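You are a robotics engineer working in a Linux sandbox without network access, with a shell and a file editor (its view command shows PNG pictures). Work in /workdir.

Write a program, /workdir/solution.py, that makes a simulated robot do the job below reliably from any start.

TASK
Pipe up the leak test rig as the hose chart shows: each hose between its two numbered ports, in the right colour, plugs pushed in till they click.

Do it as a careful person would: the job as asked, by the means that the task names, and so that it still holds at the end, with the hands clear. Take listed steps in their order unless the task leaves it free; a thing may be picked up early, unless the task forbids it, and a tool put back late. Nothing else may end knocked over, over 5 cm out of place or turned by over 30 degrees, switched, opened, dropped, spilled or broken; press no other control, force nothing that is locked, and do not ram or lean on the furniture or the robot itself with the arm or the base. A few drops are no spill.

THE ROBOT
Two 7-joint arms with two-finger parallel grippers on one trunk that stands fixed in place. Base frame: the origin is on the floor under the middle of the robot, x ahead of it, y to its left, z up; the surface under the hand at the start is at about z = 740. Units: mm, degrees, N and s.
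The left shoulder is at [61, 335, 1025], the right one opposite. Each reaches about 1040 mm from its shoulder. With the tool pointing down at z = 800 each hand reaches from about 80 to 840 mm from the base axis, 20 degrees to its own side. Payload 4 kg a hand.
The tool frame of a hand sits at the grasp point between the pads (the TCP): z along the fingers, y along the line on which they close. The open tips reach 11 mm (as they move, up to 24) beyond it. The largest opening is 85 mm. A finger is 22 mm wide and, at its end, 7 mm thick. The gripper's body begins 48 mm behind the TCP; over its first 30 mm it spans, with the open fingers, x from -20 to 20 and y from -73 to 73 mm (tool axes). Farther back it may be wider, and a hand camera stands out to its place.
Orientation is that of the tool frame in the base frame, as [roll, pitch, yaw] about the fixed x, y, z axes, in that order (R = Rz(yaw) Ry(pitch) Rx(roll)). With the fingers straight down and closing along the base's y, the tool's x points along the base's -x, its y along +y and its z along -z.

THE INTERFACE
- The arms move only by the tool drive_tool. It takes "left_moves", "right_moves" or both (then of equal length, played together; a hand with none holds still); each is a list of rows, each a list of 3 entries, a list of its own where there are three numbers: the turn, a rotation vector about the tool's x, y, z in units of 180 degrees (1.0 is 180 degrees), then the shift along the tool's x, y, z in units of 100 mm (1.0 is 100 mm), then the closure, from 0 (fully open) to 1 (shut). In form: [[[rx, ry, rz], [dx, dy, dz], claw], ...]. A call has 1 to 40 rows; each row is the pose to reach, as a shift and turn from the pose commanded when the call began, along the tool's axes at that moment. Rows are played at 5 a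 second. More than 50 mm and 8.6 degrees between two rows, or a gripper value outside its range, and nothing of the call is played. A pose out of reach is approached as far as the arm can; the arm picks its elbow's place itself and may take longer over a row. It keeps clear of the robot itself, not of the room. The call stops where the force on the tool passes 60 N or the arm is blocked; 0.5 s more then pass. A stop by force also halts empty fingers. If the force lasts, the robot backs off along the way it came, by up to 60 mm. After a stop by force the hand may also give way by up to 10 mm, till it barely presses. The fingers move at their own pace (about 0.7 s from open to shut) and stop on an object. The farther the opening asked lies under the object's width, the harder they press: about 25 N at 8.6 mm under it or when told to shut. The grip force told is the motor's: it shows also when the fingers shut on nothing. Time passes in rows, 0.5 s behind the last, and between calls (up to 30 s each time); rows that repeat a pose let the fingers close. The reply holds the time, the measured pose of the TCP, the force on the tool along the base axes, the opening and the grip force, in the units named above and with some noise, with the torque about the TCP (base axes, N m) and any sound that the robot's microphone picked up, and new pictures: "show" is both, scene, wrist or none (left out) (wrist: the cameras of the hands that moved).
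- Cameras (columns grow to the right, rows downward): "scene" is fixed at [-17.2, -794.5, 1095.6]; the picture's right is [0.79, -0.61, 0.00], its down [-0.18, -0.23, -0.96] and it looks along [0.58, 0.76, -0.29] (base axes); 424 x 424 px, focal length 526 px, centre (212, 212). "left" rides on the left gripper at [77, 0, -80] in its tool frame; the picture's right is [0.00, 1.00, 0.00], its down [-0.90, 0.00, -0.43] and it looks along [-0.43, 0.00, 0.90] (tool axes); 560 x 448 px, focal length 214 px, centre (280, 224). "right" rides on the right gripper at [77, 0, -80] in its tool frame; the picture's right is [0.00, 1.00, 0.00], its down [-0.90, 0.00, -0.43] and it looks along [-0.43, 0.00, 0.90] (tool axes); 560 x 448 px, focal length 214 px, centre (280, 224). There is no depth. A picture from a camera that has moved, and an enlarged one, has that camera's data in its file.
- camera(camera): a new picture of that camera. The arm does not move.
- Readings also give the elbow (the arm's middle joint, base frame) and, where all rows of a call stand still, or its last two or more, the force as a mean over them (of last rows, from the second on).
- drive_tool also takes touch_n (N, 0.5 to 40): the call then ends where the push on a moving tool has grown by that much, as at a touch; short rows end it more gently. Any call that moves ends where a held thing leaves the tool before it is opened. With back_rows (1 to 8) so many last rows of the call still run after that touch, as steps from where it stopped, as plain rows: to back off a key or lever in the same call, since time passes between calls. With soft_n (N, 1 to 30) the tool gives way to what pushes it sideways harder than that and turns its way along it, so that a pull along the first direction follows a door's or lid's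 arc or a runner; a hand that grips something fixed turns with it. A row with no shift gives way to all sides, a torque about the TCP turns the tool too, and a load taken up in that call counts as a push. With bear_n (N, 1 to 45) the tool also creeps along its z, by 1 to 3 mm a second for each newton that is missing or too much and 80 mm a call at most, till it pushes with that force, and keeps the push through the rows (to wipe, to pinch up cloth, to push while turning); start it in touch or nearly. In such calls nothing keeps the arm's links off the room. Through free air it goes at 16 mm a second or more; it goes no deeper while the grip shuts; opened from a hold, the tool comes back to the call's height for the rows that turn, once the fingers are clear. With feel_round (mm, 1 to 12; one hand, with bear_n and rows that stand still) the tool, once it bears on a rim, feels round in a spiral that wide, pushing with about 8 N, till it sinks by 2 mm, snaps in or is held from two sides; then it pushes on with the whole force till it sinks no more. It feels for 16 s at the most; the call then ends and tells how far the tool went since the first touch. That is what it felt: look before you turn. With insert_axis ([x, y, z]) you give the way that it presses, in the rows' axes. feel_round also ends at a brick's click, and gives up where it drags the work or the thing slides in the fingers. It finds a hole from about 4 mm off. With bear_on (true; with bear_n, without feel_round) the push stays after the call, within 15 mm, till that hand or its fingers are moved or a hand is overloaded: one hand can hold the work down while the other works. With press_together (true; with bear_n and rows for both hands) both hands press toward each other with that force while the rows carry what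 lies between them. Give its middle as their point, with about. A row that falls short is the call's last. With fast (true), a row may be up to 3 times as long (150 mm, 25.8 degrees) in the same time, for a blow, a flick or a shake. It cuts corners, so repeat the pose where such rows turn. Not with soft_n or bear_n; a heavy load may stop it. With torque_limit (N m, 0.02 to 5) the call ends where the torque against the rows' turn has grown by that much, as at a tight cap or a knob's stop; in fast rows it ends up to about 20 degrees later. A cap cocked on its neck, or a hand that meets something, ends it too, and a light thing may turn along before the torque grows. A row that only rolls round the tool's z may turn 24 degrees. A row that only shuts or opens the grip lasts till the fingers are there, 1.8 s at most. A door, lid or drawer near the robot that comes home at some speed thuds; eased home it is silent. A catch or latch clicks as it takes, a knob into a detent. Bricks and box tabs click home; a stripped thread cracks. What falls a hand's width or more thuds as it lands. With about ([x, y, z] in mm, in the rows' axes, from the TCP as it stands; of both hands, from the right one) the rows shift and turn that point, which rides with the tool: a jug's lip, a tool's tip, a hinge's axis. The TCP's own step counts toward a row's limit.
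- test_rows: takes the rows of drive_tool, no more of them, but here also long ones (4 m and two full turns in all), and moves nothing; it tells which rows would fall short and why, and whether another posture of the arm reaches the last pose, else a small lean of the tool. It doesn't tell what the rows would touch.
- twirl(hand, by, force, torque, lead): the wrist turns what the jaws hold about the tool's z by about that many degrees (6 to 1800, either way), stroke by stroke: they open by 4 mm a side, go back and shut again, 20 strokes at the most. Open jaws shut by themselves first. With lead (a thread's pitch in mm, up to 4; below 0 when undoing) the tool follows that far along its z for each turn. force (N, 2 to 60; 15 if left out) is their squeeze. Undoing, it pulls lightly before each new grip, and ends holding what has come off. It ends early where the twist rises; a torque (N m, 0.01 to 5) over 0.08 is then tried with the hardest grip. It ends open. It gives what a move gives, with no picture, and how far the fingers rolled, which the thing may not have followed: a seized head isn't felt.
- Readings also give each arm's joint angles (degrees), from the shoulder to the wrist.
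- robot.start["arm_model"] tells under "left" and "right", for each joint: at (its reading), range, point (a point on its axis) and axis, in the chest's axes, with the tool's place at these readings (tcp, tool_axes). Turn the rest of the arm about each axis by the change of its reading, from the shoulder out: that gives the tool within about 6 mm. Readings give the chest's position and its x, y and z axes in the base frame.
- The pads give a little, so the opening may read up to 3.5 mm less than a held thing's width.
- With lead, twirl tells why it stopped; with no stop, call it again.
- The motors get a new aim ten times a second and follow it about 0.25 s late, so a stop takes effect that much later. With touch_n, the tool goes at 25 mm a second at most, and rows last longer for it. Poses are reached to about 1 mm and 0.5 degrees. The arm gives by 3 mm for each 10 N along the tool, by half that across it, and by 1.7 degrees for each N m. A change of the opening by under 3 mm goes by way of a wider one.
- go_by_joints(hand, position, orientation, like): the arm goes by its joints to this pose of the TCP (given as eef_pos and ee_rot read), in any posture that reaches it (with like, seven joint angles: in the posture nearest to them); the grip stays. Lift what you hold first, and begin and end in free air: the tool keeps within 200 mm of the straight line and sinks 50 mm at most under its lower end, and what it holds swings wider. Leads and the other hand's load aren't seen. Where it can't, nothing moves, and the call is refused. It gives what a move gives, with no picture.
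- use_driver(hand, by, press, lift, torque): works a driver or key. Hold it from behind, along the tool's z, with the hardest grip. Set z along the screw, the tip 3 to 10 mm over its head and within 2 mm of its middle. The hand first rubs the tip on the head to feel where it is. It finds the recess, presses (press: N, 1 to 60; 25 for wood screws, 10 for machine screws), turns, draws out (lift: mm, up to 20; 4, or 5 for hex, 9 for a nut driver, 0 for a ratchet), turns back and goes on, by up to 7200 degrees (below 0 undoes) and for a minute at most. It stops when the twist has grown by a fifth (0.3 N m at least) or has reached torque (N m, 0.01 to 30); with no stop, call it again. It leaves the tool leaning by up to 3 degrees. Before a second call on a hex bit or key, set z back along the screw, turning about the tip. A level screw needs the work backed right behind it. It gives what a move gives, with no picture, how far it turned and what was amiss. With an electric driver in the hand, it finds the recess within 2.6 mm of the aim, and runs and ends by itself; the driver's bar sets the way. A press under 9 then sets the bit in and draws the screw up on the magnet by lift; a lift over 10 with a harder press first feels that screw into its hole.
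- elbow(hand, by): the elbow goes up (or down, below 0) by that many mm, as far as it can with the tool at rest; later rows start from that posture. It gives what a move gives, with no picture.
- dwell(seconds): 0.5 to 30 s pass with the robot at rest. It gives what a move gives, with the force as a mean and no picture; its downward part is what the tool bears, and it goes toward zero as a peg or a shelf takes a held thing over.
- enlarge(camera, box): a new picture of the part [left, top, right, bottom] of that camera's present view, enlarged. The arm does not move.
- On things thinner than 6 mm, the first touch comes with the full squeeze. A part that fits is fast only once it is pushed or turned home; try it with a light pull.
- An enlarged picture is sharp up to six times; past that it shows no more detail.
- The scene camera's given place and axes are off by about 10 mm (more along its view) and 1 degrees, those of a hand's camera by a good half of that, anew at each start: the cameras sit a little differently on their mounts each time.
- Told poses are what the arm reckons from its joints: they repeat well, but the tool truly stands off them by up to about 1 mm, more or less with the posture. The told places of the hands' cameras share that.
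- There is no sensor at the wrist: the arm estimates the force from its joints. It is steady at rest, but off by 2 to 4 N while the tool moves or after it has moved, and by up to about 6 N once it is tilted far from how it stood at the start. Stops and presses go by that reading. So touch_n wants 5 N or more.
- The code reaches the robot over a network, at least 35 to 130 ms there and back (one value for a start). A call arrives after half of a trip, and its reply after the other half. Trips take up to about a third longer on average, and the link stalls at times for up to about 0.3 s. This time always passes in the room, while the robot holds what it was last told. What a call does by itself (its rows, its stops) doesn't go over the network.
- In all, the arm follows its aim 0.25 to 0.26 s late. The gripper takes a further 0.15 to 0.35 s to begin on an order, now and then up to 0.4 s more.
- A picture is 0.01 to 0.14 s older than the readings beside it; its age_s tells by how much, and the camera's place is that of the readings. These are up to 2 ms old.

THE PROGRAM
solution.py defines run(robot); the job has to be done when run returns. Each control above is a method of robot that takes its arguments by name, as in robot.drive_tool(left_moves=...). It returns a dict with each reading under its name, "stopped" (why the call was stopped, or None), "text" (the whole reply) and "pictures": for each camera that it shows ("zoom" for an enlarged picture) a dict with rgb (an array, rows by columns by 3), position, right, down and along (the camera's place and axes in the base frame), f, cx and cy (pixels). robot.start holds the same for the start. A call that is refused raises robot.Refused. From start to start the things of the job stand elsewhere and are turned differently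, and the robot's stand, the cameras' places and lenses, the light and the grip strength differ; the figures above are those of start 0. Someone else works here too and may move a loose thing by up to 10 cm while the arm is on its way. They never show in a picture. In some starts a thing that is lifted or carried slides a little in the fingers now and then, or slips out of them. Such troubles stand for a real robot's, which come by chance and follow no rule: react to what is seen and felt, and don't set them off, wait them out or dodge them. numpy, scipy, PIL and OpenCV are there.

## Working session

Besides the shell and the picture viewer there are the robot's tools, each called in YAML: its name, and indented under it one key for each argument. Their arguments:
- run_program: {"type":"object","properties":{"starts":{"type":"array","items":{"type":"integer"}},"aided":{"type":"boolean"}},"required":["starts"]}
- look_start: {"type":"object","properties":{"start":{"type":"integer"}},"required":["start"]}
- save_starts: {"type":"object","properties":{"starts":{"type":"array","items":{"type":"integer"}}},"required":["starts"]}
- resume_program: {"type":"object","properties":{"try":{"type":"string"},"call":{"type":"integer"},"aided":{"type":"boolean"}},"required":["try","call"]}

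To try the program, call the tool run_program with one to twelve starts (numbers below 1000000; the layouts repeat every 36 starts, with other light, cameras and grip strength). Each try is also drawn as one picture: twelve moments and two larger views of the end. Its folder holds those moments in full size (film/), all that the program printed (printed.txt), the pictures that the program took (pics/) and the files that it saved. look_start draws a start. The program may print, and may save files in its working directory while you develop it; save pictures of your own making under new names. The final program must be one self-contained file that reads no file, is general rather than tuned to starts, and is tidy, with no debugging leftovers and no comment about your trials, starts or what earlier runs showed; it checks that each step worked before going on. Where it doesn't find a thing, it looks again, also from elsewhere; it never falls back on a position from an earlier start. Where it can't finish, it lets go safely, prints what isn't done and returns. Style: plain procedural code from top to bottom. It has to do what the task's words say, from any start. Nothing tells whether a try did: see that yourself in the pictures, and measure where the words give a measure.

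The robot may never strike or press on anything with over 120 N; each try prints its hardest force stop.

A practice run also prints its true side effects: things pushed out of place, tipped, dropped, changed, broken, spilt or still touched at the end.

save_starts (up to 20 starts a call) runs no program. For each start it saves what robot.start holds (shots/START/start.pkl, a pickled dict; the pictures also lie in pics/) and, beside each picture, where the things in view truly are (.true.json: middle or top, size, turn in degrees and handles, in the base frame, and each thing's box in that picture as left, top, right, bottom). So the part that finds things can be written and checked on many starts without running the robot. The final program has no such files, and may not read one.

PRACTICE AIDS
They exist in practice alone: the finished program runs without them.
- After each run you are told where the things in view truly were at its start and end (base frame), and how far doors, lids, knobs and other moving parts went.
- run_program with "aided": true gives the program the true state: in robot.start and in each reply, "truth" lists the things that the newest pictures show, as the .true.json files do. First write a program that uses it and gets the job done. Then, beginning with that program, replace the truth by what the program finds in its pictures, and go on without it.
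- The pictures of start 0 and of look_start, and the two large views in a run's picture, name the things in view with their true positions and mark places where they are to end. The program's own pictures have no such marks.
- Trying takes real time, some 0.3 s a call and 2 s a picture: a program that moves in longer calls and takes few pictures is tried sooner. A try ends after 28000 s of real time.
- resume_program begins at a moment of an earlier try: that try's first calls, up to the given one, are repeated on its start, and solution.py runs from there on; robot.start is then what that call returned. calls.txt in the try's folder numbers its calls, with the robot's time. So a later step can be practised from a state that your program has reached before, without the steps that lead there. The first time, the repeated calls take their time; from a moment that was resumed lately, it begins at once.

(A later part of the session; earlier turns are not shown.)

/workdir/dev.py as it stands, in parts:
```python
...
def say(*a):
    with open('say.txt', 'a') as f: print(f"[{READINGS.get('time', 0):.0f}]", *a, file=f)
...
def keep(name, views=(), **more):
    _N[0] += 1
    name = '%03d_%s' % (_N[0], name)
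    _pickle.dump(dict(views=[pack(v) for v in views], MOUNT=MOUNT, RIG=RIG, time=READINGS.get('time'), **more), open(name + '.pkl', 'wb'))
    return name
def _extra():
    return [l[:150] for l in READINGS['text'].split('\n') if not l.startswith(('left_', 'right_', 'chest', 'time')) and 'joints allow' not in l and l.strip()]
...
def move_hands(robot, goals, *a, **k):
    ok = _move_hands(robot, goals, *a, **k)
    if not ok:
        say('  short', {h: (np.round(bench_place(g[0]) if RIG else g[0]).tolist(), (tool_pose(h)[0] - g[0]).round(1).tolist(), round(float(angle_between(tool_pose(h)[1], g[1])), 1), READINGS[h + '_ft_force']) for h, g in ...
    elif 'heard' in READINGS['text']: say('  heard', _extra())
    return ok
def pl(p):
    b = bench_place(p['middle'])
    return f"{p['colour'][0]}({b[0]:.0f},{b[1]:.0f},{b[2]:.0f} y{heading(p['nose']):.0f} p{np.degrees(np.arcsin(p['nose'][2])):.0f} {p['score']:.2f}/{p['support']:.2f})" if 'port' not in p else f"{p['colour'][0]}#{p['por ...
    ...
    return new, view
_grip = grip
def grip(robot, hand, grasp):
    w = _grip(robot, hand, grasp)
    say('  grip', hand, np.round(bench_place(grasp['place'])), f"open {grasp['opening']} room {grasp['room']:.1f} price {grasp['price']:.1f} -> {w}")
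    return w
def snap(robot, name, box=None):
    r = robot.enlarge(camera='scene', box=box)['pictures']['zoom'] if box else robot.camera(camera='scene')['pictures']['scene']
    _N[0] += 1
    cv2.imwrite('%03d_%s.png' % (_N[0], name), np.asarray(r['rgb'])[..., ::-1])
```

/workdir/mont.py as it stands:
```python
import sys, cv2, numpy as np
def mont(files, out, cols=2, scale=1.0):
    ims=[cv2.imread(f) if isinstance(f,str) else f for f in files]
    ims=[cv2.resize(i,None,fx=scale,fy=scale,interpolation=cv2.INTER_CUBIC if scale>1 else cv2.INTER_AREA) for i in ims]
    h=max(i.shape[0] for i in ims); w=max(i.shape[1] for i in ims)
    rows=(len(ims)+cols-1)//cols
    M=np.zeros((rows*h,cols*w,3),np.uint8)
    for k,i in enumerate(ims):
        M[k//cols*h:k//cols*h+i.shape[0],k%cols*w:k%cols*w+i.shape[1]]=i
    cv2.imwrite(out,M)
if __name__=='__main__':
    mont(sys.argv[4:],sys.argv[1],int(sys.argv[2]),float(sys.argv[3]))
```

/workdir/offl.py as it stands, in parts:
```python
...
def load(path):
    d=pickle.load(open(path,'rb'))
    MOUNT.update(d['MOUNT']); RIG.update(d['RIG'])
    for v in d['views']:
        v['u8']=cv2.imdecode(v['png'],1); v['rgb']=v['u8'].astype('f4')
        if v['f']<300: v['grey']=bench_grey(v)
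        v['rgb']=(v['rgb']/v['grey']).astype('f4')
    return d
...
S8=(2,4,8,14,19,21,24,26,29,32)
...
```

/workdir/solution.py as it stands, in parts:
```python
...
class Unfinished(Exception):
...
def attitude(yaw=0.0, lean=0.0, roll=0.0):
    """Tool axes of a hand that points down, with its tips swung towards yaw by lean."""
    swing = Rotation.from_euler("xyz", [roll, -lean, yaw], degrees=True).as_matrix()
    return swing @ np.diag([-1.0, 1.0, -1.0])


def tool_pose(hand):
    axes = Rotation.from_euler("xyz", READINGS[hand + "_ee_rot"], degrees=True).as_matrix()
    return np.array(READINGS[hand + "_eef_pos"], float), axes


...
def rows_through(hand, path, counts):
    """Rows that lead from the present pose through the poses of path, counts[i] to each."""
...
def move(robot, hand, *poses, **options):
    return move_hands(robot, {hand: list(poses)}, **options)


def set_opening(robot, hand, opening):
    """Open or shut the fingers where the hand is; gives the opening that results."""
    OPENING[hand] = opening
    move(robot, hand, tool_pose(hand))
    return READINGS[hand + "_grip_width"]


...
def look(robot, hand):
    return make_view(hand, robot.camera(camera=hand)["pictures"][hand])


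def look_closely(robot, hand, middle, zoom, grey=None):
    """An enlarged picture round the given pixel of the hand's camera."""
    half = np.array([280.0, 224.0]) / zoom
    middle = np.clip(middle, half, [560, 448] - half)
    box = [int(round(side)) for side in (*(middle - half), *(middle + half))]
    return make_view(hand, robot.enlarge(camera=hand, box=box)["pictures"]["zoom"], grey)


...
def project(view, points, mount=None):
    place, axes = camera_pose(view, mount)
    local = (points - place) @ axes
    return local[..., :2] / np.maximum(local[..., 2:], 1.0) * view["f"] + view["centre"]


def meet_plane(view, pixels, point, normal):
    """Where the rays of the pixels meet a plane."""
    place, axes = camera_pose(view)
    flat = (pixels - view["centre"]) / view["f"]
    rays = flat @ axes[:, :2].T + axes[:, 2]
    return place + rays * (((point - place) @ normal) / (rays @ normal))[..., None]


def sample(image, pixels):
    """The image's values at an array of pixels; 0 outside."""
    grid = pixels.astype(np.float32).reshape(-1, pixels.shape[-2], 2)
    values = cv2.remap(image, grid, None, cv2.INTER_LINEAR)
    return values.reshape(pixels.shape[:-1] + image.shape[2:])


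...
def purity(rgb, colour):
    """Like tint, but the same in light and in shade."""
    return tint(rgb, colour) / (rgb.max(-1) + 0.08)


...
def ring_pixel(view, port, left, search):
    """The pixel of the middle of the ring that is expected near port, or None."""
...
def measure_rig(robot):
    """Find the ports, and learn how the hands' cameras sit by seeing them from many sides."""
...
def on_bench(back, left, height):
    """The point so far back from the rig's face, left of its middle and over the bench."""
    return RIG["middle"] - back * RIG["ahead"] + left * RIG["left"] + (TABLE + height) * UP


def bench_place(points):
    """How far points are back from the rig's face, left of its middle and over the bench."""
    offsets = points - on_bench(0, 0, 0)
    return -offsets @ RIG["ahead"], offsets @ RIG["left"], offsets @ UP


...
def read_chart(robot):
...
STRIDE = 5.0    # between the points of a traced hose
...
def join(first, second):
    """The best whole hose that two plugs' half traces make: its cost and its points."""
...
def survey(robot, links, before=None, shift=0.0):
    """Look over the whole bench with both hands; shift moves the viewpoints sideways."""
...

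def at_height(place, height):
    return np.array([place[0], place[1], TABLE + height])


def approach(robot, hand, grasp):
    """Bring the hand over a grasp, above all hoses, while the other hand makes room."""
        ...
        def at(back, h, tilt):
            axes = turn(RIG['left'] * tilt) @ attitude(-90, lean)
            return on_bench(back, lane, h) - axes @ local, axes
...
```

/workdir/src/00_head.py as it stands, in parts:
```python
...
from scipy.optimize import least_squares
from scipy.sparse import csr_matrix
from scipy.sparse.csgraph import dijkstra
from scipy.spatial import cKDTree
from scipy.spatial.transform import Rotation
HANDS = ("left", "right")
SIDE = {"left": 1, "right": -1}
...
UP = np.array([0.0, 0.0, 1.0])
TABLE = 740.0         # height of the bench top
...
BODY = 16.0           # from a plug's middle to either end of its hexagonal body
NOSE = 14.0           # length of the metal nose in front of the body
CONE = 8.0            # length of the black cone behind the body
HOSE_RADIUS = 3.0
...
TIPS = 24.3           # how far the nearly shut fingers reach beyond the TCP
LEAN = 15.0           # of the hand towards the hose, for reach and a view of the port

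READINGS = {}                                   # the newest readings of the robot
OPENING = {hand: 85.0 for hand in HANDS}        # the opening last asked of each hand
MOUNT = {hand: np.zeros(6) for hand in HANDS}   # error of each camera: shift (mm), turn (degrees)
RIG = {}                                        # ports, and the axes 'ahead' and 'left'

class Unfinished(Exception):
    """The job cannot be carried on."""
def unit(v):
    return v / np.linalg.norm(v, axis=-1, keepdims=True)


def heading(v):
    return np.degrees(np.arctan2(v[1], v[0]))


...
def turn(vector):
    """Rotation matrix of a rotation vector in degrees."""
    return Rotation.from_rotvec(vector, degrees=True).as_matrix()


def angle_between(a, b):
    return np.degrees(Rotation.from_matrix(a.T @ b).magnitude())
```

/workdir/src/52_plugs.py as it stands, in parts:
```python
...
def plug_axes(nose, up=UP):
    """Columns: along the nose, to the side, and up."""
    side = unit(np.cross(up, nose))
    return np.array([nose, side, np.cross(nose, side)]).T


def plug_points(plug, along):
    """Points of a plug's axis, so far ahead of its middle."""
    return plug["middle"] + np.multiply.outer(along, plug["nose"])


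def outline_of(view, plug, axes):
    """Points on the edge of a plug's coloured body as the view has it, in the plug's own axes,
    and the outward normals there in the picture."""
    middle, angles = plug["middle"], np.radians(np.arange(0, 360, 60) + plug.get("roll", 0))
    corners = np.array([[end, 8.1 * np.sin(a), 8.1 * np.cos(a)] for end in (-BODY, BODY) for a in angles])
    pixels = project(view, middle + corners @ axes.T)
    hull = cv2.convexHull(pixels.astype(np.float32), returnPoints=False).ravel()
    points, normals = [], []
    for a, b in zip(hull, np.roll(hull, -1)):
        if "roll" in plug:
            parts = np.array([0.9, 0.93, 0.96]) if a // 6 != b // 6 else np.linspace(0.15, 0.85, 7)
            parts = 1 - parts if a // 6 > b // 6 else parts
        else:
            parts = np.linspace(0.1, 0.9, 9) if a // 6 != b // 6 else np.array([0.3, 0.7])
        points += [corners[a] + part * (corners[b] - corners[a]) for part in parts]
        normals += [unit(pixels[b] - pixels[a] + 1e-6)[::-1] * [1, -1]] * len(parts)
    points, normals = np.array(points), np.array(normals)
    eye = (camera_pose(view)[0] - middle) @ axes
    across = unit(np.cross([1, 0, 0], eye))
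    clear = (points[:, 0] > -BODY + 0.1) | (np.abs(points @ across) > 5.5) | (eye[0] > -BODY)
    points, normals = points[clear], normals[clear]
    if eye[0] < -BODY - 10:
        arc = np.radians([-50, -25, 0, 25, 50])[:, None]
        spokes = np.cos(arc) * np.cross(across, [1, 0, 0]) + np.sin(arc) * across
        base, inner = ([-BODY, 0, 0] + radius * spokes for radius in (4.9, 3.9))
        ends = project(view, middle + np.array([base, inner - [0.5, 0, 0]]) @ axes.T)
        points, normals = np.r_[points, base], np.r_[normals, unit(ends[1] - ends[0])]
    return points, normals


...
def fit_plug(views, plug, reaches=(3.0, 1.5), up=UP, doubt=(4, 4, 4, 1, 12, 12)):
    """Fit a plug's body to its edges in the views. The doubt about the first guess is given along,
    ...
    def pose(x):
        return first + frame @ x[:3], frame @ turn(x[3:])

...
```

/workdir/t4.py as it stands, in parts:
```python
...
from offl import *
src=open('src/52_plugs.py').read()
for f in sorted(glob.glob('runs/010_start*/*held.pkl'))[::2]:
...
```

```bash
cd /workdir; cp -r src v/src_old; python3 - <<'EOF'
import re
p='src/00_head.py'; s=open(p).read()
s=s.replace("from scipy.sparse import csr_matrix\nfrom scipy.sparse.csgraph import dijkstra\n","")
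s=s.replace("NOSE = 14.0 ","CORNER = 8.25         # from a plug's axis to the edges of its body\nNOSE = 14.0 ")
s=s.replace("""LEAN = 15.0           # of the hand towards the hose, for reach and a view of the port
""","""LEAN = 15.0           # of the hand towards the hose, for reach and a view of the port
LOOP_DEPTH = 175.0    # a fitted hose covers what lies nearer to the rig than this
""")
s=s.replace("""RIG = {} ""","""MISSED = []                                     # grasps that came to nothing
RIG = {} """)
open(p,'w').write(s)
p='src/52_plugs.py'; s=open(p).read()
s=s.replace("""    corners = np.array([[end, 8.1 * np.sin(a), 8.1 * np.cos(a)] for end in (-BODY, BODY) for a in angles])""","""    corners = np.array([[end, CORNER * np.sin(a), CORNER * np.cos(a)] for end in (-BODY, BODY) for a in angles])""")
open(p,'w').write(s)
EOF
cat > src/60_grasps.py <<'EOF'


# ---------------------------------------------------------------- grasps

SHOULDER = {hand: np.array([61.0, 335.0 * SIDE[hand], 1025.0]) for hand in HANDS}
CAMERA_BOX = np.array([77.0, 0, -80]) + 18 * np.array(list(itertools.product((1, -1), repeat=3)))


def spare_reach(hand, place, axes):
    """How much farther the arm could stretch with the tool at this pose."""
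    return 730 - np.linalg.norm(place - 310 * axes[:, 2] - SHOULDER[hand])


def half_sizes(rise, opening):
    """Half the width and half the span of the hand, so far up from its finger tips."""
    return (np.interp(rise, [36, 38, 98, 102], [11, 20, 20, 45]),
            opening / 2 + np.interp(rise, [6, 9, 50], [8, 12, 31]))


def room_for(grasp, balls):
    """The least gap between the hand, with what is between its fingers, and the balls."""
    local = (balls[:, :3] - grasp["place"]) @ grasp["axes"]
    rise = TIPS - local[:, 2]
    width, span = half_sizes(rise + balls[:, 3], grasp["opening"])
    gaps = np.c_[np.abs(local[:, 0]) - width, np.abs(local[:, 1]) - span, -rise]
    gaps = np.linalg.norm(np.maximum(gaps, 0), axis=1) + np.minimum(gaps.max(1), 0)
    return np.min(gaps - balls[:, 3], initial=20)


def clear_of_fixtures(grasp):
    """Whether the hand keeps off the bench, the rig and what stands beside the rig's stretch of bench."""
    rise = np.array([0.0, 9, 25, 38, 50, 75, 102, 150])
    width, span = half_sizes(rise, grasp["opening"])
    corners = [np.c_[a * width, b * span, TIPS - rise] for a in (1, -1) for b in (1, -1)]
    back, left, height = bench_place(grasp["place"] + np.concatenate(corners + [CAMERA_BOX]) @ grasp["axes"].T)
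    beyond = np.abs(left) - bench_place(RIG["ports"][0])[1]
    at_rig = (back < np.where(height < 10, 9, 3)) & (height < 85) & (beyond < 60)
    return height.min() > 0.5 and not np.any(at_rig | ((beyond > 185) & (height < 80)))


def priced(grasp, balls, price):
    """The grasp with its room, and its price raised where it is tight or like one that came to nothing."""
    room = room_for(grasp, balls)
    misses = sum(np.linalg.norm(grasp["place"] - old["place"]) < 6 for old in MISSED)
    return dict(grasp, room=room, price=price + 1.5 * max(3.5 - room, 0) + 3 * misses)


def plug_grasps(scene, plug):
    """Ways to grip a plug, the best first."""
    frame = plug_axes(plug["nose"])
    local = (scene["balls"][:, :3] - plug["middle"]) @ frame
    own = (np.abs(local[:, 0] - 3) < 27.5) & (np.abs(local[:, 1:]).max(1) < 7.1) & (scene["balls"][:, 3] < 3)
    own |= np.linalg.norm(local - [-BODY - CONE - 5, 0, 0], axis=1) < 7
    balls = scene["balls"][~own & (np.linalg.norm(local, axis=1) < 130)]
    pitch = np.degrees(np.arcsin(plug["nose"][2]))
    marks = plug["middle"] + np.mgrid[-12:13:4, -5:6:10, 0:1].reshape(3, -1).T @ frame.T
    grasps = []
    for along, depth, opening, lean, roll in itertools.product(
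            (-3, 1, -7, -11), (4, 1.5, -1), (26, 20), (LEAN, 25, 35), (0, -12, 12)):
        axes, point = frame @ attitude(0, lean, roll), plug_points(plug, along)
        grasp = {"axes": axes, "opening": opening, "place": point - (TIPS - depth) * axes[:, 2],
                 "point": point, "marks": marks, "colour": plug["colour"], "widths": (12, 18.5)}
        if -30 < lean + pitch < 40 and clear_of_fixtures(grasp):
            grasps.append(priced(grasp, balls, abs(along + 3) / 6 + (4 - depth) / 3 + (26 - opening) / 5
                                 + (lean - LEAN) / 10 + abs(roll) / 8))
    return sorted((grasp for grasp in grasps if grasp["room"] > 0), key=lambda grasp: grasp["price"])


def hose_grasps(scene, hose, wanted, spread, leans):
    """Ways to grip a hose within spread of its point number wanted, the best first.

    A hand that leans grips with the corners of its fingers, and so leaves a bend as it is."""
    points = hose["points"]
    grasps = []
    for index in range(max(wanted - spread, 3), min(wanted + spread + 1, len(points) - 3)):
        tangent = unit(points[index + 2] - points[index - 2])
        if abs(tangent[2]) > 0.8:
            continue
        near = scene["balls"][np.linalg.norm(scene["balls"][:, :3] - points[index], axis=1) < 110]
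        balls = near[cKDTree(points[max(index - 5, 0):index + 6]).query(near[:, :3])[0] > 2.9]
        point = at_height(points[index], max(points[index][2] - TABLE, HOSE_RADIUS))
        for opening, flip, lean in itertools.product((19, 14), (0, 180), leans):
            axes = attitude(heading(tangent) + flip, lean)
            lowest = axes @ [11 * np.sign(lean), 0, TIPS]
            depth = min(6.0, point[2] - TABLE - 0.8 - 1.5 * (point[2] > TABLE + 5))
            grasp = {"axes": axes, "opening": opening, "place": point - depth * UP - lowest, "point": point,
                     "marks": points[index - 2:index + 3], "colour": hose["colour"], "widths": (3, 8.5),
                     "index": index, "tangent": tangent}
            if clear_of_fixtures(grasp):
                grasps.append(priced(grasp, balls, abs(index - wanted) / 4 + (19 - opening) / 4
                                     + abs(abs(lean) - leans[0]) / 15))
    return sorted((grasp for grasp in grasps if grasp["room"] > -1), key=lambda grasp: grasp["price"])


def over(grasp, gap):
    """The pose from which the hand goes straight down its fingers to a grasp."""
    return grasp["place"] - gap * grasp["axes"][:, 2], grasp["axes"]


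def in_reach(robot, hand, poses):
    """Whether the arm can go from where it is through these poses."""
    counts = [int(angle_between(a[1], b[1]) / 40) + 2 for a, b in zip([tool_pose(hand)] + poses, poses)]
    try:
        return "short" not in robot.test_rows(**{hand + "_moves": rows_through(hand, poses, counts)})["text"]
    except robot.Refused:
        return False


def best_plan(robot, plans):
    """Of plans (grasp, poses that follow it), the cheapest that an arm can carry out, with its hand."""
    options = []
    for (grasp, poses), hand in itertools.product(plans, HANDS):
        spare = min(spare_reach(hand, *pose) for pose in [over(grasp, 0)] + poses)
        across = max(-SIDE[hand] * pose[0][1] for pose in poses)
        if spare > 0:
            options.append((grasp["price"] + max(25 - spare, 0) / 25 + across / 300, hand, grasp, poses))
    refused = []
    for _, hand, grasp, poses in sorted(options, key=lambda option: option[0]):
        if len(refused) < 14 and not any(
                hand == old and angle_between(grasp["axes"], first) + angle_between(poses[-1][1], last) < 9
                for old, first, last in refused):
            make_room(robot, hand, [grasp["place"]] + [pose[0] for pose in poses])
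            if in_reach(robot, hand, [over(grasp, 135), over(grasp, 0)] + poses):
                return hand, grasp, poses
            refused.append((hand, grasp["axes"], poses[-1][1]))
    return None
EOF
cat > src/70_handling.py <<'EOF'


# ---------------------------------------------------------------- handling

def make_room(robot, hand, places):
    """Put the other hand aside, so that this one can work at these places."""
    other = HANDS[1 - HANDS.index(hand)]
    aside = max(330, max(SIDE[other] * bench_place(np.array(places))[1]) + 380)
    lefts = {hand: SIDE[hand] * 200, other: SIDE[other] * aside}
    if SIDE[other] * bench_place(tool_pose(other)[0])[1] < aside - 30:
        move_hands(robot, {each: [(on_bench(195, left, 250), attitude())] for each, left in lefts.items()})


def is_still_there(robot, hand, grasp):
    """Whether the hand, hovering over a grasp, sees what it is to grip."""
    view = look(robot, hand)
    shown = cv2.dilate(purity(view["rgb"], grasp["colour"]), np.ones((3, 3)))
    return np.mean(sample(shown, project(view, grasp["marks"])) > 0.2) > 0.55


def holds(hand, grasp):
    return grasp["widths"][0] < READINGS[hand + "_grip_width"] < grasp["widths"][1]


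def grip(robot, hand, grasp):
    """Go down to a grasp and shut the fingers. True if they hold what they should."""
    OPENING[hand] = grasp["opening"]
    if not move(robot, hand, over(grasp, 135)) or not move(robot, hand, over(grasp, 45), step=32, rest=1):
        return False
    if not is_still_there(robot, hand, grasp):
        return False
    move(robot, hand, over(grasp, 20), over(grasp, 0), step=5, touch_n=9)
    short = (grasp["place"] - tool_pose(hand)[0]) @ grasp["axes"][:, 2]
    if short > 5:
        return False
    if READINGS["stopped"]:
        move(robot, hand, over(grasp, max(short, 0) + 1.5))
    set_opening(robot, hand, 0)
    return holds(hand, grasp)


def let_go(robot, hand, opening=24):
    """Open the fingers and lift the hand clear."""
    if OPENING[hand] < 10:
        set_opening(robot, hand, opening)
    place, axes = tool_pose(hand)
    move(robot, hand, (place - 15 * axes[:, 2], axes), (place - 40 * axes[:, 2], axes),
         (at_height(place - 110 * axes[:, 2], max(175, place[2] - TABLE + 45)), axes))
    OPENING[hand] = 85


def carry(robot, plan):
    """Grip as planned and go through the plan's poses. True if the hand arrives with its load."""
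    hand, grasp, poses = plan
    if grip(robot, hand, grasp) and move(robot, hand, *poses, step=30, rest=1) and holds(hand, grasp):
        return True
    MISSED.append(grasp)
    return False


def seen_from(pose, plug):
    """A plug in the axes of a tool at this pose."""
    return dict(plug, middle=(plug["middle"] - pose[0]) @ pose[1], nose=plug["nose"] @ pose[1])


def placed_plug(hand, held):
    place, axes = tool_pose(hand)
    return dict(held, middle=place + axes @ held["middle"], nose=axes @ held["nose"])


def tool_for(held, middle, pitch=0.0):
    """The tool's pose that has the held plug at middle, pointing at the rig with its nose up by pitch."""
    nose = turn(-pitch * RIG["left"]) @ RIG["ahead"]
    axes = plug_axes(nose) @ plug_axes(held["nose"], np.cross(held["nose"], [0, 1, 0])).T
    return middle - axes @ held["middle"], axes


def before_port(port, gap):
    """Where a plug's middle is when its nose is gap short of the port."""
    return port - (BODY + NOSE + gap) * RIG["ahead"]


def inspect_held(robot, hand, held, grey):
    """Measure how a plug sits in the fingers, where it may have slid; gives it and the picture."""
    plug = placed_plug(hand, dict(held, middle=held["middle"] * [1, 0, 1], nose=unit(held["nose"] * [1, 0, 1])))
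    plug["roll"] = 30 * (READINGS[hand + "_grip_width"] > 15.3)
    view = look_closely(robot, hand, np.array([280, 280]), 3.5, grey)
    side = tool_pose(hand)[1][:, 1]
    fits = []
    for along, rise, pitch in itertools.product((0, -8, 8), (0, -6, 6), (0, -18, 18)):
        nose = turn(pitch * side) @ plug["nose"]
        guess = dict(plug, middle=plug_points(plug, along) + rise * UP, nose=nose)
        fits.append(fit_plug([view], guess, (6, 3, 1.5, 0.8), np.cross(nose, side), (3, 1, 3, 10, 8, 0.2)))
        if fits[-1]["support"] > 0.7:
            break
    best = max(fits, key=lambda fit: fit["support"] + 0.1 * (fit is fits[0]))
    return seen_from(tool_pose(hand), best), view


def insert(robot, hand, grasp, held, number, grey):
    """Push the held plug into a port till it clicks; where it meets the rim, try a little off."""
    port = RIG["ports"][number]
    for lift, aside in ((1, 0), (1, 0), (3.5, 0), (-1.5, 0), (1, 2.5), (1, -2.5), (6, 0), (-4, 0)):
        for _ in range(3):
            held, view = inspect_held(robot, hand, held, grey)
            ready = tool_for(held, before_port(port, 14))
            if angle_between(ready[1], tool_pose(hand)[1]) < 6:
                break
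            move(robot, hand, ready, step=8, rest=1)
        pixel = ring_pixel(view, port, RIG["left"], 4)
        if pixel is not None:
            port = meet_plane(view, pixel, port, RIG["ahead"])
        aim = port + lift * UP + aside * RIG["left"]
        if not move(robot, hand, tool_for(held, before_port(aim, 5)), step=6, rest=1) or not holds(hand, grasp):
            return False
        move(robot, hand, tool_for(held, before_port(aim, -NOSE - 5)), step=4, touch_n=20)
        if "snap" in READINGS["text"]:
            return True
        move(robot, hand, tool_for(held, before_port(port, 14)), step=8, rest=1)
        if not holds(hand, grasp):
            return False
    return False
EOF
cat > src/80_steps.py <<'EOF'


# ---------------------------------------------------------------- steps of the job

def lane_of(port):
    return bench_place(RIG["ports"][port])[1]


def plug_plans(scene, plug, route):
    """Plans to take a plug clear of the rig and then along a route of (middle, pitch)."""
    plans = []
    for grasp in plug_grasps(scene, plug):
        held = seen_from(over(grasp, 0), plug)
        back, _, height = bench_place(plug["middle"])
        clear = grasp["place"] - max(55 - back, 0) * RIG["ahead"] + (0 if "port" in plug else 5) * UP
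        poses = [(clear, grasp["axes"]), (clear + max(60 - height, 0) * UP, grasp["axes"])]
        plans.append((grasp, poses + [tool_for(held, middle, pitch) for middle, pitch in route]))
    return plans


def plug_in(robot, scene, plug, port, landing=None):
    """Take a plug to a port and push it home. With a landing, the whole hose is lifted clear of the others
    and its far end is laid down in front of that port. False if the plug cannot be got at."""
    back, left, _ = bench_place(plug["middle"])
    lane = lane_of(port)
    if landing is None:
        route = [(on_bench(max(back, 60), left, 70), 0)]
    else:
        drop = lane_of(landing) + 20
        route = [(on_bench(np.clip(back, 90, 130), left, 200), 5), (on_bench(100, left, 335), 15),
                 (on_bench(70, drop, 335), 15), (on_bench(70, drop, 320), 15), (on_bench(70, drop, 305), 15),
                 (on_bench(100, drop, 190), 5), (on_bench(100, (drop + lane) / 2, 110), 0)]
    route += [(on_bench(55, lane, 70), 0), (before_port(RIG["ports"][port], 14), 0)]
    plan = best_plan(robot, plug_plans(scene, plug, route))
    if plan is None:
        return False
    hand, grasp, _ = plan
    held = seen_from(over(grasp, 0), plug)
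    grey = scene["views"][HANDS.index(hand)]["grey"]
    if carry(robot, plan) and not insert(robot, hand, grasp, held, port, grey):
        move(robot, hand, tool_for(held, on_bench(70, lane, 45)), tool_for(held, on_bench(90, lane, 28)), step=20)
    let_go(robot, hand)
    return True


def unplug(robot, scene, plug):
    """Pull a plug out of a port where it does not belong."""
    plan = best_plan(robot, plug_plans(scene, plug, [(on_bench(100, lane_of(plug["port"]), 28), 0)]))
    if plan is not None:
        carry(robot, plan)
        let_go(robot, plan[0])
    return plan is not None


def course_of(hose):
    """Points along a hose and its plugs."""
    return np.concatenate([hose["points"]] + [plug_points(plug, np.arange(-20, 31, 5.0)) for plug in hose["plugs"]])


def clearance(points, others):
    """How far each of the points is from the nearest of the others, seen from above."""
    return cKDTree(np.r_[others[:, :2], [[0, 0]]]).query(points[..., :2])[0]


def hose_pose(grasp, point, swing):
    """The tool's pose that has the gripped spot of a hose at point, turned by the rotation swing."""
    return point + swing @ (grasp["place"] - grasp["point"]), swing @ grasp["axes"]


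def swing_to_rig(direction, most):
    """The turn about the upright, by most degrees at most, that points a direction at the rig."""
    return turn(UP * np.clip((heading(RIG["ahead"]) - heading(direction) + 180) % 360 - 180, -most, most))


def pull_back(robot, scene, hose):
    """Draw a loose hose by its bend to the bench's front edge, out of the way of the fitted ones."""
    middle = len(hose["points"]) // 2
    bend, ends = hose["points"][middle], np.mean([plug["middle"] for plug in hose["plugs"]], axis=0)
    others = np.concatenate([course_of(other) for other in scene["hoses"] if other is not hose])

    def trouble(lane):
        target = on_bench(PARKED, lane, 0)
        way = unit((ends - target) * [1, 1, 0])
        crowding = np.maximum(48 - clearance(target + np.arange(0, 200, 10)[:, None] * way, others), 0)
        return crowding.mean() / 4 + 8 * (way @ RIG["left"]) ** 2 + abs(lane - bench_place(bend)[1]) / 100

    lanes = np.clip(bench_place((bend + ends) / 2)[1] + np.arange(-100, 101, 10), lane_of(-1) - 55, lane_of(0) + 100)
    target = on_bench(PARKED, min(lanes, key=trouble), 14)
    bunched = np.linalg.norm(hose["plugs"][0]["middle"] - ends) < 14
    plans = []
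    for grasp in hose_grasps(scene, hose, middle, 9, (0, 30, -30) if bunched else (30, -30, 0)):
        lifted = grasp["point"] + 22 * UP
        swing = swing_to_rig(ends - bend, 60)
        for tilt in (0, 18):
            last = turn(tilt * RIG["left"]) @ swing
            end = target + swing @ ((grasp["point"] - bend) * [1, 1, 0])
            plans.append((dict(grasp, price=grasp["price"] + tilt / 30),
                          [hose_pose(grasp, lifted, np.eye(3)), hose_pose(grasp, end + 10 * UP, last),
                           hose_pose(grasp, end, last)]))
    plan = best_plan(robot, plans)
    if plan is not None:
        carry(robot, plan)
        let_go(robot, plan[0], 20)
    return plan is not None


def lay_open(robot, scene, hose, plug):
    """Grip the hose behind a plug that cannot be got at, and lay the plug in the open, facing the rig."""
    if plug is not hose["plugs"][0]:
        hose = dict(hose, points=hose["points"][::-1], plugs=hose["plugs"][::-1])
    others = np.concatenate([course_of(other) for other in scene["hoses"] if not any(plug is own for own in other["plugs"])]
                            + [course_of({"points": hose["points"][45:], "plugs": hose["plugs"][1:]})])
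    spots = on_bench(*np.mgrid[70:221:10, -400:441:10, 8:9].reshape(3, -1, 1))
    gaps = clearance(spots[:, None] + np.arange(-40, 31, 10)[:, None] * RIG["ahead"], others).min(1)
    costs = np.linalg.norm(spots - plug["middle"], axis=1) / 50 + np.maximum(38 - gaps, 0) / 4
    costs += 9 * (np.linalg.norm(spots - hose["plugs"][-1]["middle"], axis=1) > 220)
    spot = spots[costs.argmin()]
    plans = []
    for grasp in hose_grasps(scene, hose, 4, 20, (0, 20, -20)):
        end = spot - (BODY + CONE + STRIDE * grasp["index"]) * RIG["ahead"]
        for most in (100, 45):
            swing = swing_to_rig(-grasp["tangent"], most)
            lifted = at_height(grasp["point"], max(grasp["point"][2] - TABLE + 15, 45))
            lifted -= max(50 - bench_place(plug["middle"])[0], 0) * RIG["ahead"]
            plans.append((dict(grasp, price=grasp["price"] + (100 - most) / 50),
                          [hose_pose(grasp, lifted, np.eye(3)), hose_pose(grasp, at_height(end, 45), swing),
                           hose_pose(grasp, at_height(end, 15), swing)]))
    plan = best_plan(robot, plans)
    if plan is not None:
        carry(robot, plan)
        let_go(robot, plan[0], 20)
    return plan is not None
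EOF
cat > src/90_job.py <<'EOF'


# ---------------------------------------------------------------- what to do next

def lies_on(upper, lower):
    """Whether one hose crosses over another."""
    first, second = course_of(upper), course_of(lower)
    distances, nearest = cKDTree(second[:, :2]).query(first[:, :2])
    rises = (first[:, 2] - second[nearest, 2])[distances < 5]
    return upper is not lower and np.sum(np.clip(rises, -6, 6)) > 0


def topmost(hose, loose):
    """The loose hose that is on top of the heap in which this one lies."""
    for _ in loose:
        hose = next((other for other in loose if lies_on(other, hose)), hose)
    return hose


def is_in_front(hose, link):
    """Whether a hose lies where the link's own hose is going to lie."""
    back, left, _ = bench_place(course_of(hose))
    return np.any((back < LOOP_DEPTH) & (left < lane_of(link[1]) + 15) & (left > lane_of(link[2]) - 35))


def misplaced(scene, links):
    """The plugs that stick in ports where they must not stay."""
    wrong = []
    for (colour, a, b), hose in itertools.product(links, scene["hoses"]):
        ports = [plug.get("port") for plug in hose["plugs"]]
        for own, mate in ((a, b), (b, a)):
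            if own in ports:
                other_end = ports[1 - ports.index(own)]
                crossed = other_end != mate and (other_end is not None or mate in scene["seated"])
                if hose["colour"] != colour or (crossed and hose["margin"] > 8):
                    wrong.append(scene["seated"][own])
    return sorted(wrong, key=lambda plug: -plug["port"])


def finish_link(robot, scene, loose, fitted, port):
    """Take the other end of the hose whose plug is fitted to its port."""
    for hose in scene["hoses"]:
        if any(plug is fitted for plug in hose["plugs"]):
            plug = next(plug for plug in hose["plugs"] if plug is not fitted)
            if "port" not in plug:
                upper = topmost(hose, loose)
                return (plug_in(robot, scene, plug, port) or (upper is not hose and pull_back(robot, scene, upper))
                        or lay_open(robot, scene, hose, plug))
    return False


def begin_link(robot, scene, loose, link, tidy):
    """Plug the first end of a hose in; with tidy, first clear what lies on it or in front of its ports."""
    colour, a, b = link
    own = sorted((hose for hose in loose if hose["colour"] == colour), key=lambda hose: (
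        not is_in_front(hose, link), topmost(hose, loose) is not hose, -bench_place(hose["points"])[1].mean()))
    for hose in own[:1]:
        in_the_way = [other for other in loose if lies_on(other, hose) or (other is not hose and is_in_front(other, link))]
        if tidy and any(pull_back(robot, scene, topmost(other, loose)) or pull_back(robot, scene, other)
                        for other in in_the_way):
            return True
    for hose in own:
        way = np.mean([plug["middle"] for plug in hose["plugs"]], axis=0) - hose["points"].mean(0)
        plugs = sorted(hose["plugs"], key=lambda plug: np.cross(plug["middle"], way)[2])
        if (any(plug_in(robot, scene, plug, a, b) for plug in plugs)
                or any(lay_open(robot, scene, hose, plug) for plug in plugs) or pull_back(robot, scene, hose)):
            return True
    return False


def open_links(scene, links):
    """The links that are not yet made as the chart shows them."""
    wrong = [plug["port"] for plug in misplaced(scene, links)]
    home = [port for port, plug in scene["seated"].items() if plug["out"] < 4.5 and port not in wrong]
    return [link for link in links if link[1] not in home or link[2] not in home]


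def take_step(robot, scene, links, tidy):
    """Do the next thing that brings the job on. False if nothing could be done."""
    seated = scene["seated"]
    loose = [hose for hose in scene["hoses"] if not any("port" in plug for plug in hose["plugs"])]
    if any(unplug(robot, scene, plug) for plug in misplaced(scene, links)):
        return True
    if any(plug_in(robot, scene, plug, port) for port, plug in seated.items() if plug["out"] >= 4.5):
        return True
    for _, a, b in links:
        if (a in seated) != (b in seated):
            return finish_link(robot, scene, loose, *((seated[a], b) if a in seated else (seated[b], a)))
    return any(begin_link(robot, scene, loose, link, tidy) for link in open_links(scene, links)[:1])


def pipe_up(robot, links):
    """Look and act in turns till all links are made, or till nothing has come of many turns."""
    scene, most, idle = None, 0, 0
    while idle < 16:
        scene = survey(robot, links, scene, (0, 40, -40)[idle % 3])
        if not open_links(scene, links):
            return
        most, idle = (len(scene["seated"]), 0) if len(scene["seated"]) > most else (most, idle + 1)
        if len(scene["plugs"]) == 2 * len(links) or idle > 1:
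            take_step(robot, scene, links, idle < 7)
    raise Unfinished("no hose is made between ports " + ", ".join(
        "%d and %d (%s)" % (a + 1, b + 1, colour) for colour, a, b in open_links(scene, links)))


def run(robot):
    READINGS.update(robot.start)
    try:
        measure_rig(robot)
        pipe_up(robot, sorted(read_chart(robot), key=lambda link: link[1]))
        print("All hoses are plugged in as the chart shows.")
    except (Unfinished, robot.Refused) as reason:
        for hand in HANDS:
            if OPENING[hand] < 85:
                let_go(robot, hand)
        print("Not done:", reason)
EOF
python3 - <<'EOF'
p='/workdir/src/00_head.py'; s=open(p).read()
s=s.replace("""LOOP_DEPTH = 175.0    # a fitted hose covers what lies nearer to the rig than this
""","""LOOP_DEPTH = 175.0    # a fitted hose covers what lies nearer to the rig than this
PARKED = 400.0        # how far back from the rig a waiting hose has its bend
""")
s+='''

def at_height(place, height):
    return np.array([place[0], place[1], TABLE + height])
'''
open(p,'w').write(s)
p='/workdir/dev.py'; s=open(p).read()
i=s.index("_grip = grip"); j=s.index("def snap(")
s=s[:i]+'''_grip = grip
def grip(robot, hand, grasp):
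    w = _grip(robot, hand, grasp)
    ax = grasp['axes']
    say('  grip', hand, np.round(bench_place(grasp['point'])), f"i{grasp.get('index')} yaw {heading(np.cross(ax[:, 1], UP)):.0f} tilt {np.degrees(np.arccos(-ax[2, 2])):.0f} open {grasp['opening']} room {grasp['room']:.1f} price {grasp['price']:.1f} -> {w} {READINGS[hand + '_grip_width']}")
    return w
_is_still_there = is_still_there
def is_still_there(robot, hand, grasp):
    ok = _is_still_there(robot, hand, grasp)
    if not ok: say('  NOT THERE', keep('hover', [look(robot, hand)], grasp=grasp))
    return ok
_in_reach = in_reach
def in_reach(robot, hand, poses):
    class R:
        Refused = robot.Refused
        def test_rows(self, **k):
            try: r = robot.test_rows(**k)
            except robot.Refused as e:
                say('   refused', str(e)[:200]); raise
            if 'short' in r['text']: say('   noreach', hand, f"yaw {heading(np.cross(poses[0][1][:, 1], UP)):.0f}", r['text'][:150].replace('\\n', ' '))
            return r
    return _in_reach(R(), hand, poses)
def _wrap(name, tell):
    f = globals()[name]
    def g(robot, *a):
        say(name.upper(), tell(*a)); r = f(robot, *a)
        if not r: say('  ->', name, r)
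        return r
    globals()[name] = g
_hs = lambda h: ' '.join(pl(p) for p in h['plugs'])
_wrap('plug_in', lambda sc, p, port, landing=None: f"{pl(p)} -> {port + 1}")
_wrap('unplug', lambda sc, p: pl(p))
_wrap('pull_back', lambda sc, h: _hs(h))
_wrap('lay_open', lambda sc, h, p: pl(p))
_wrap('insert', lambda *a: '')
_carry = carry
def carry(robot, plan):
    ok = _carry(robot, plan)
    if not ok: say('  CARRY FAILED', READINGS[plan[0] + '_grip_width'], _extra())
    return ok
'''+s[j:]
open(p,'w').write(s)
EOF
cat > mk.sh <<'EOF'
#!/bin/bash
cd /workdir; cat src/*.py dev.py "$@" > solution.py; python3 -m pyflakes solution.py 2>/dev/null; python3 -c "import ast;ast.parse(open('solution.py').read())"
EOF
chmod +x mk.sh; ./mk.sh
cat > t5.py <<'EOF'
import offl
from offl import *
LINKS=[('yellow', 0, 2), ('yellow', 1, 3), ('blue', 4, 8), ('blue', 5, 7), ('blue', 6, 9), ('red', 10, 13), ('red', 11, 14), ('red', 12, 15)]
offl.make_room=lambda *a:None
offl.in_reach=lambda *a:True
def c(robot,plan):
    g=plan[1]; print('   carry',plan[0],np.round(bench_place(g['point'])),g.get('index'),round(g['room'],1),round(g['price'],1),'->',np.round(bench_place(plan[2][-1][0]))); return False
offl.carry=c; offl.let_go=lambda *a:None
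for s in S8:
    d=pickle.load(open(f'v/sc_{s}.pkl','rb')); RIG.update(d['RIG']); sc=d['scene']; sc['views']=[{'grey':1}]*2
    t=time.time(); print(s, [(i,j) for i,a in enumerate(sc['hoses']) for j,b in enumerate(sc['hoses']) if lies_on(a,b)], [len(plug_grasps(sc,p))>0 and round(plug_grasps(sc,p)[0]['price'],1) for h in sc['hoses'] for p in h['plugs']])
    t=time.time();take_step(None,sc,LINKS,True); print('   t',round(time.time()-t,2))
    for h in sc['hoses']:
        for p in h['plugs']:
            if not plug_grasps(sc,p): print('  blocked',np.round(bench_place(p['middle'])),end=''); print('' if lay_open(None,sc,h,p) else 'NONE',end='')
EOF
python3 t5.py 2>&1 | sed 's/np.float64//g'
```

```text
2 [(2, 1), (4, 7), (5, 1), (5, 2)] [0.0, (0.1), 0.0, 0.0, 0.0, 0.0, 0.0, 0.0, 0.0, 0.0, False, False, 0.0, 0.0, False, False]
   carry left [163. 343.   9.] None 10.8 0.0 -> [ 52. 331.  51.]
   t 0.16
  blocked [ 83. -65.  10.]   carry right [ 151. -109.   12.] 11 4.2 1.8 -> [229. -30.  33.]
  blocked [ 90. -51.  10.]   carry right [204. -93.  12.] 19 4.0 6.3 -> [241. -30.  36.]
  blocked [161. 149.   8.]   carry left [276. 167.   3.] 18 6.3 3.5 -> [274. 210.  37.]
  blocked [169. 103.   9.]   carry left [280. 116.   4.] 17 4.6 3.2 -> [279. 210.  36.]
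4 [(4, 7), (6, 7)] [0.0, 0.0, 0.0, (0.0), 0.0, 0.0, 0.0, 0.0, False, False, 0.0, 0.0, 0.0, 0.0, 0.0, (8.3)]
   carry left [253. 151.   8.] 35 0.8 7.5 -> [399. 286.  35.]
   t 0.07
  blocked [ 97. 235.   9.]NONE  blocked [ 91. 209.  10.]NONE8 [(3, 6)] [0.0, 0.0, (0.1), (0.1), 0.0, 0.0, (3.8), 0.0, 0.0, 0.0, False, False, 0.0, 0.7, 0.0, 0.0]
   carry left [290. 291.  10.] 34 6.8 0.0 -> [400. 204.  35.]
   t 0.09
  blocked [ 174. -200.   10.]   carry right [ 247. -123.   11.] 16 4.0 3.0 -> [ 214. -140.   33.]
  blocked [ 160. -177.   10.]   carry right [ 271. -144.    5.] 18 4.0 3.5 -> [ 234. -160.   36.]
14 [(2, 0), (4, 6)] [0.0, 0.0, 0.0, 0.0, False, False, 0.0, 0.0, 0.0, 0.8, 0.0, 0.0, 0.0, 0.0, 0.0, 0.0]
   carry left [297. 207.   5.] 34 4.4 0.0 -> [400. 236.  37.]
   t 0.08
  blocked [ 106. -262.    9.]   carry right [ 209. -314.   11.] 18 3.1 5.5 -> [ 182. -290.   36.]
  blocked [ 120. -244.   11.]   carry right [ 180. -331.   18.] 16 5.3 3.0 -> [ 244. -220.   33.]
19 [(7, 2), (7, 3), (7, 5)] [0.0, 0.0, 0.0, 0.0, 0.0, 0.0, 0.0, 0.0, 0.0, 0.0, False, False, 0.0, 0.0, (2.5), 0.7]
   carry left [294. 257.  11.] 34 6.0 0.0 -> [400. 246.  35.]
   t 0.09
  blocked [ 89. 272.   8.]   carry left [149. 262.   7.] 7 4.4 0.8 -> [179. 290.  35.]
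  blocked [ 85. 252.   8.]   carry left [129. 237.  10.] 4 5.5 0.0 -> [114. 230.  33.]
21 [(1, 2), (7, 5)] [0.0, 0.0, 0.0, 0.0, (8.7), (3.4), 0.0, (9.6), 0.0, 0.0, False, False, 0.0, 0.0, 0.0, 0.0]
   carry left [249. 222.   3.] 34 7.7 0.0 -> [400. 231.  38.]
   t 0.1
  blocked [103.  38.  10.]   carry left [134.  71.  11.] 4 4.3 0.0 -> [114.  70.  33.]
  blocked [115.  26.  10.]   carry left [172.  67.   6.] 9 3.5 1.2 -> [239.  20.  36.]
24 [(1, 2), (7, 5)] [0.0, 0.0, 0.0, (2.5), (4.0), (3.6), 0.0, (8.6), 0.0, 0.0, False, False, 0.0, 0.0, (7.5), False]
   carry left [217. 356.  44.] 32 11.8 0.5 -> [395. 431.  32.]
   t 0.06
  blocked [147. 243.  10.]   carry left [166. 284.  10.] 4 4.2 0.0 -> [234. 230.  33.]
  blocked [126. 252.  11.]   carry left [140. 300.   8.] 5 4.0 0.2 -> [129. 280.  34.]
  blocked [ 71. 443.   8.]NONE26 [] [0.0, 3.2, 0.0, 0.0, False, False, 0.0, 0.0, 0.0, 0.0, (11.7), False, 0.0, 0.0, 0.8, 0.0]
   carry left [311. 217.   3.] 34 7.9 0.0 -> [400. 221.  38.]
   t 0.09
  blocked [161. -17.   9.]   carry right [272. -51.   3.] 18 6.3 3.5 -> [304. -80.  37.]
  blocked [157. -41.   8.]   carry left [254. -18.  16.] 15 3.8 2.8 -> [259. -70.  33.]
  blocked [ 124. -179.    9.]   carry right [ 169. -185.    6.] 4 4.6 0.0 -> [ 164. -200.   36.]
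29 [(2, 4)] [0.8, (6.7), 0.0, 0.0, False, False, 0.0, 0.0, False, False, 0.0, 0.0, 0.0, 0.0, 3.8, 3.8]
   carry left [205. 225.   6.] 34 5.0 0.0 -> [400. 170.  37.]
   t 0.11
  blocked [  95. -259.   11.]   carry right [ 156. -239.   24.] 8 4.6 1.0 -> [ 134. -220.   33.]
  blocked [ 108. -278.    7.]NONE  blocked [ 130. -148.    7.]NONE  blocked [ 117. -171.   10.]   carry right [ 159. -184.   19.] 4 3.9 0.0 -> [ 134. -200.   33.]
32 [] [0.0, 0.0, 0.0, 0.0, 0.0, 0.0, 0.0, 0.0, 0.0, 0.0, 0.0, 0.0, 0.0, 0.0, 0.0, 0.0]
   carry left [279. 277.   6.] 34 4.9 0.0 -> [400. 304.  37.]
   t 0.12
```

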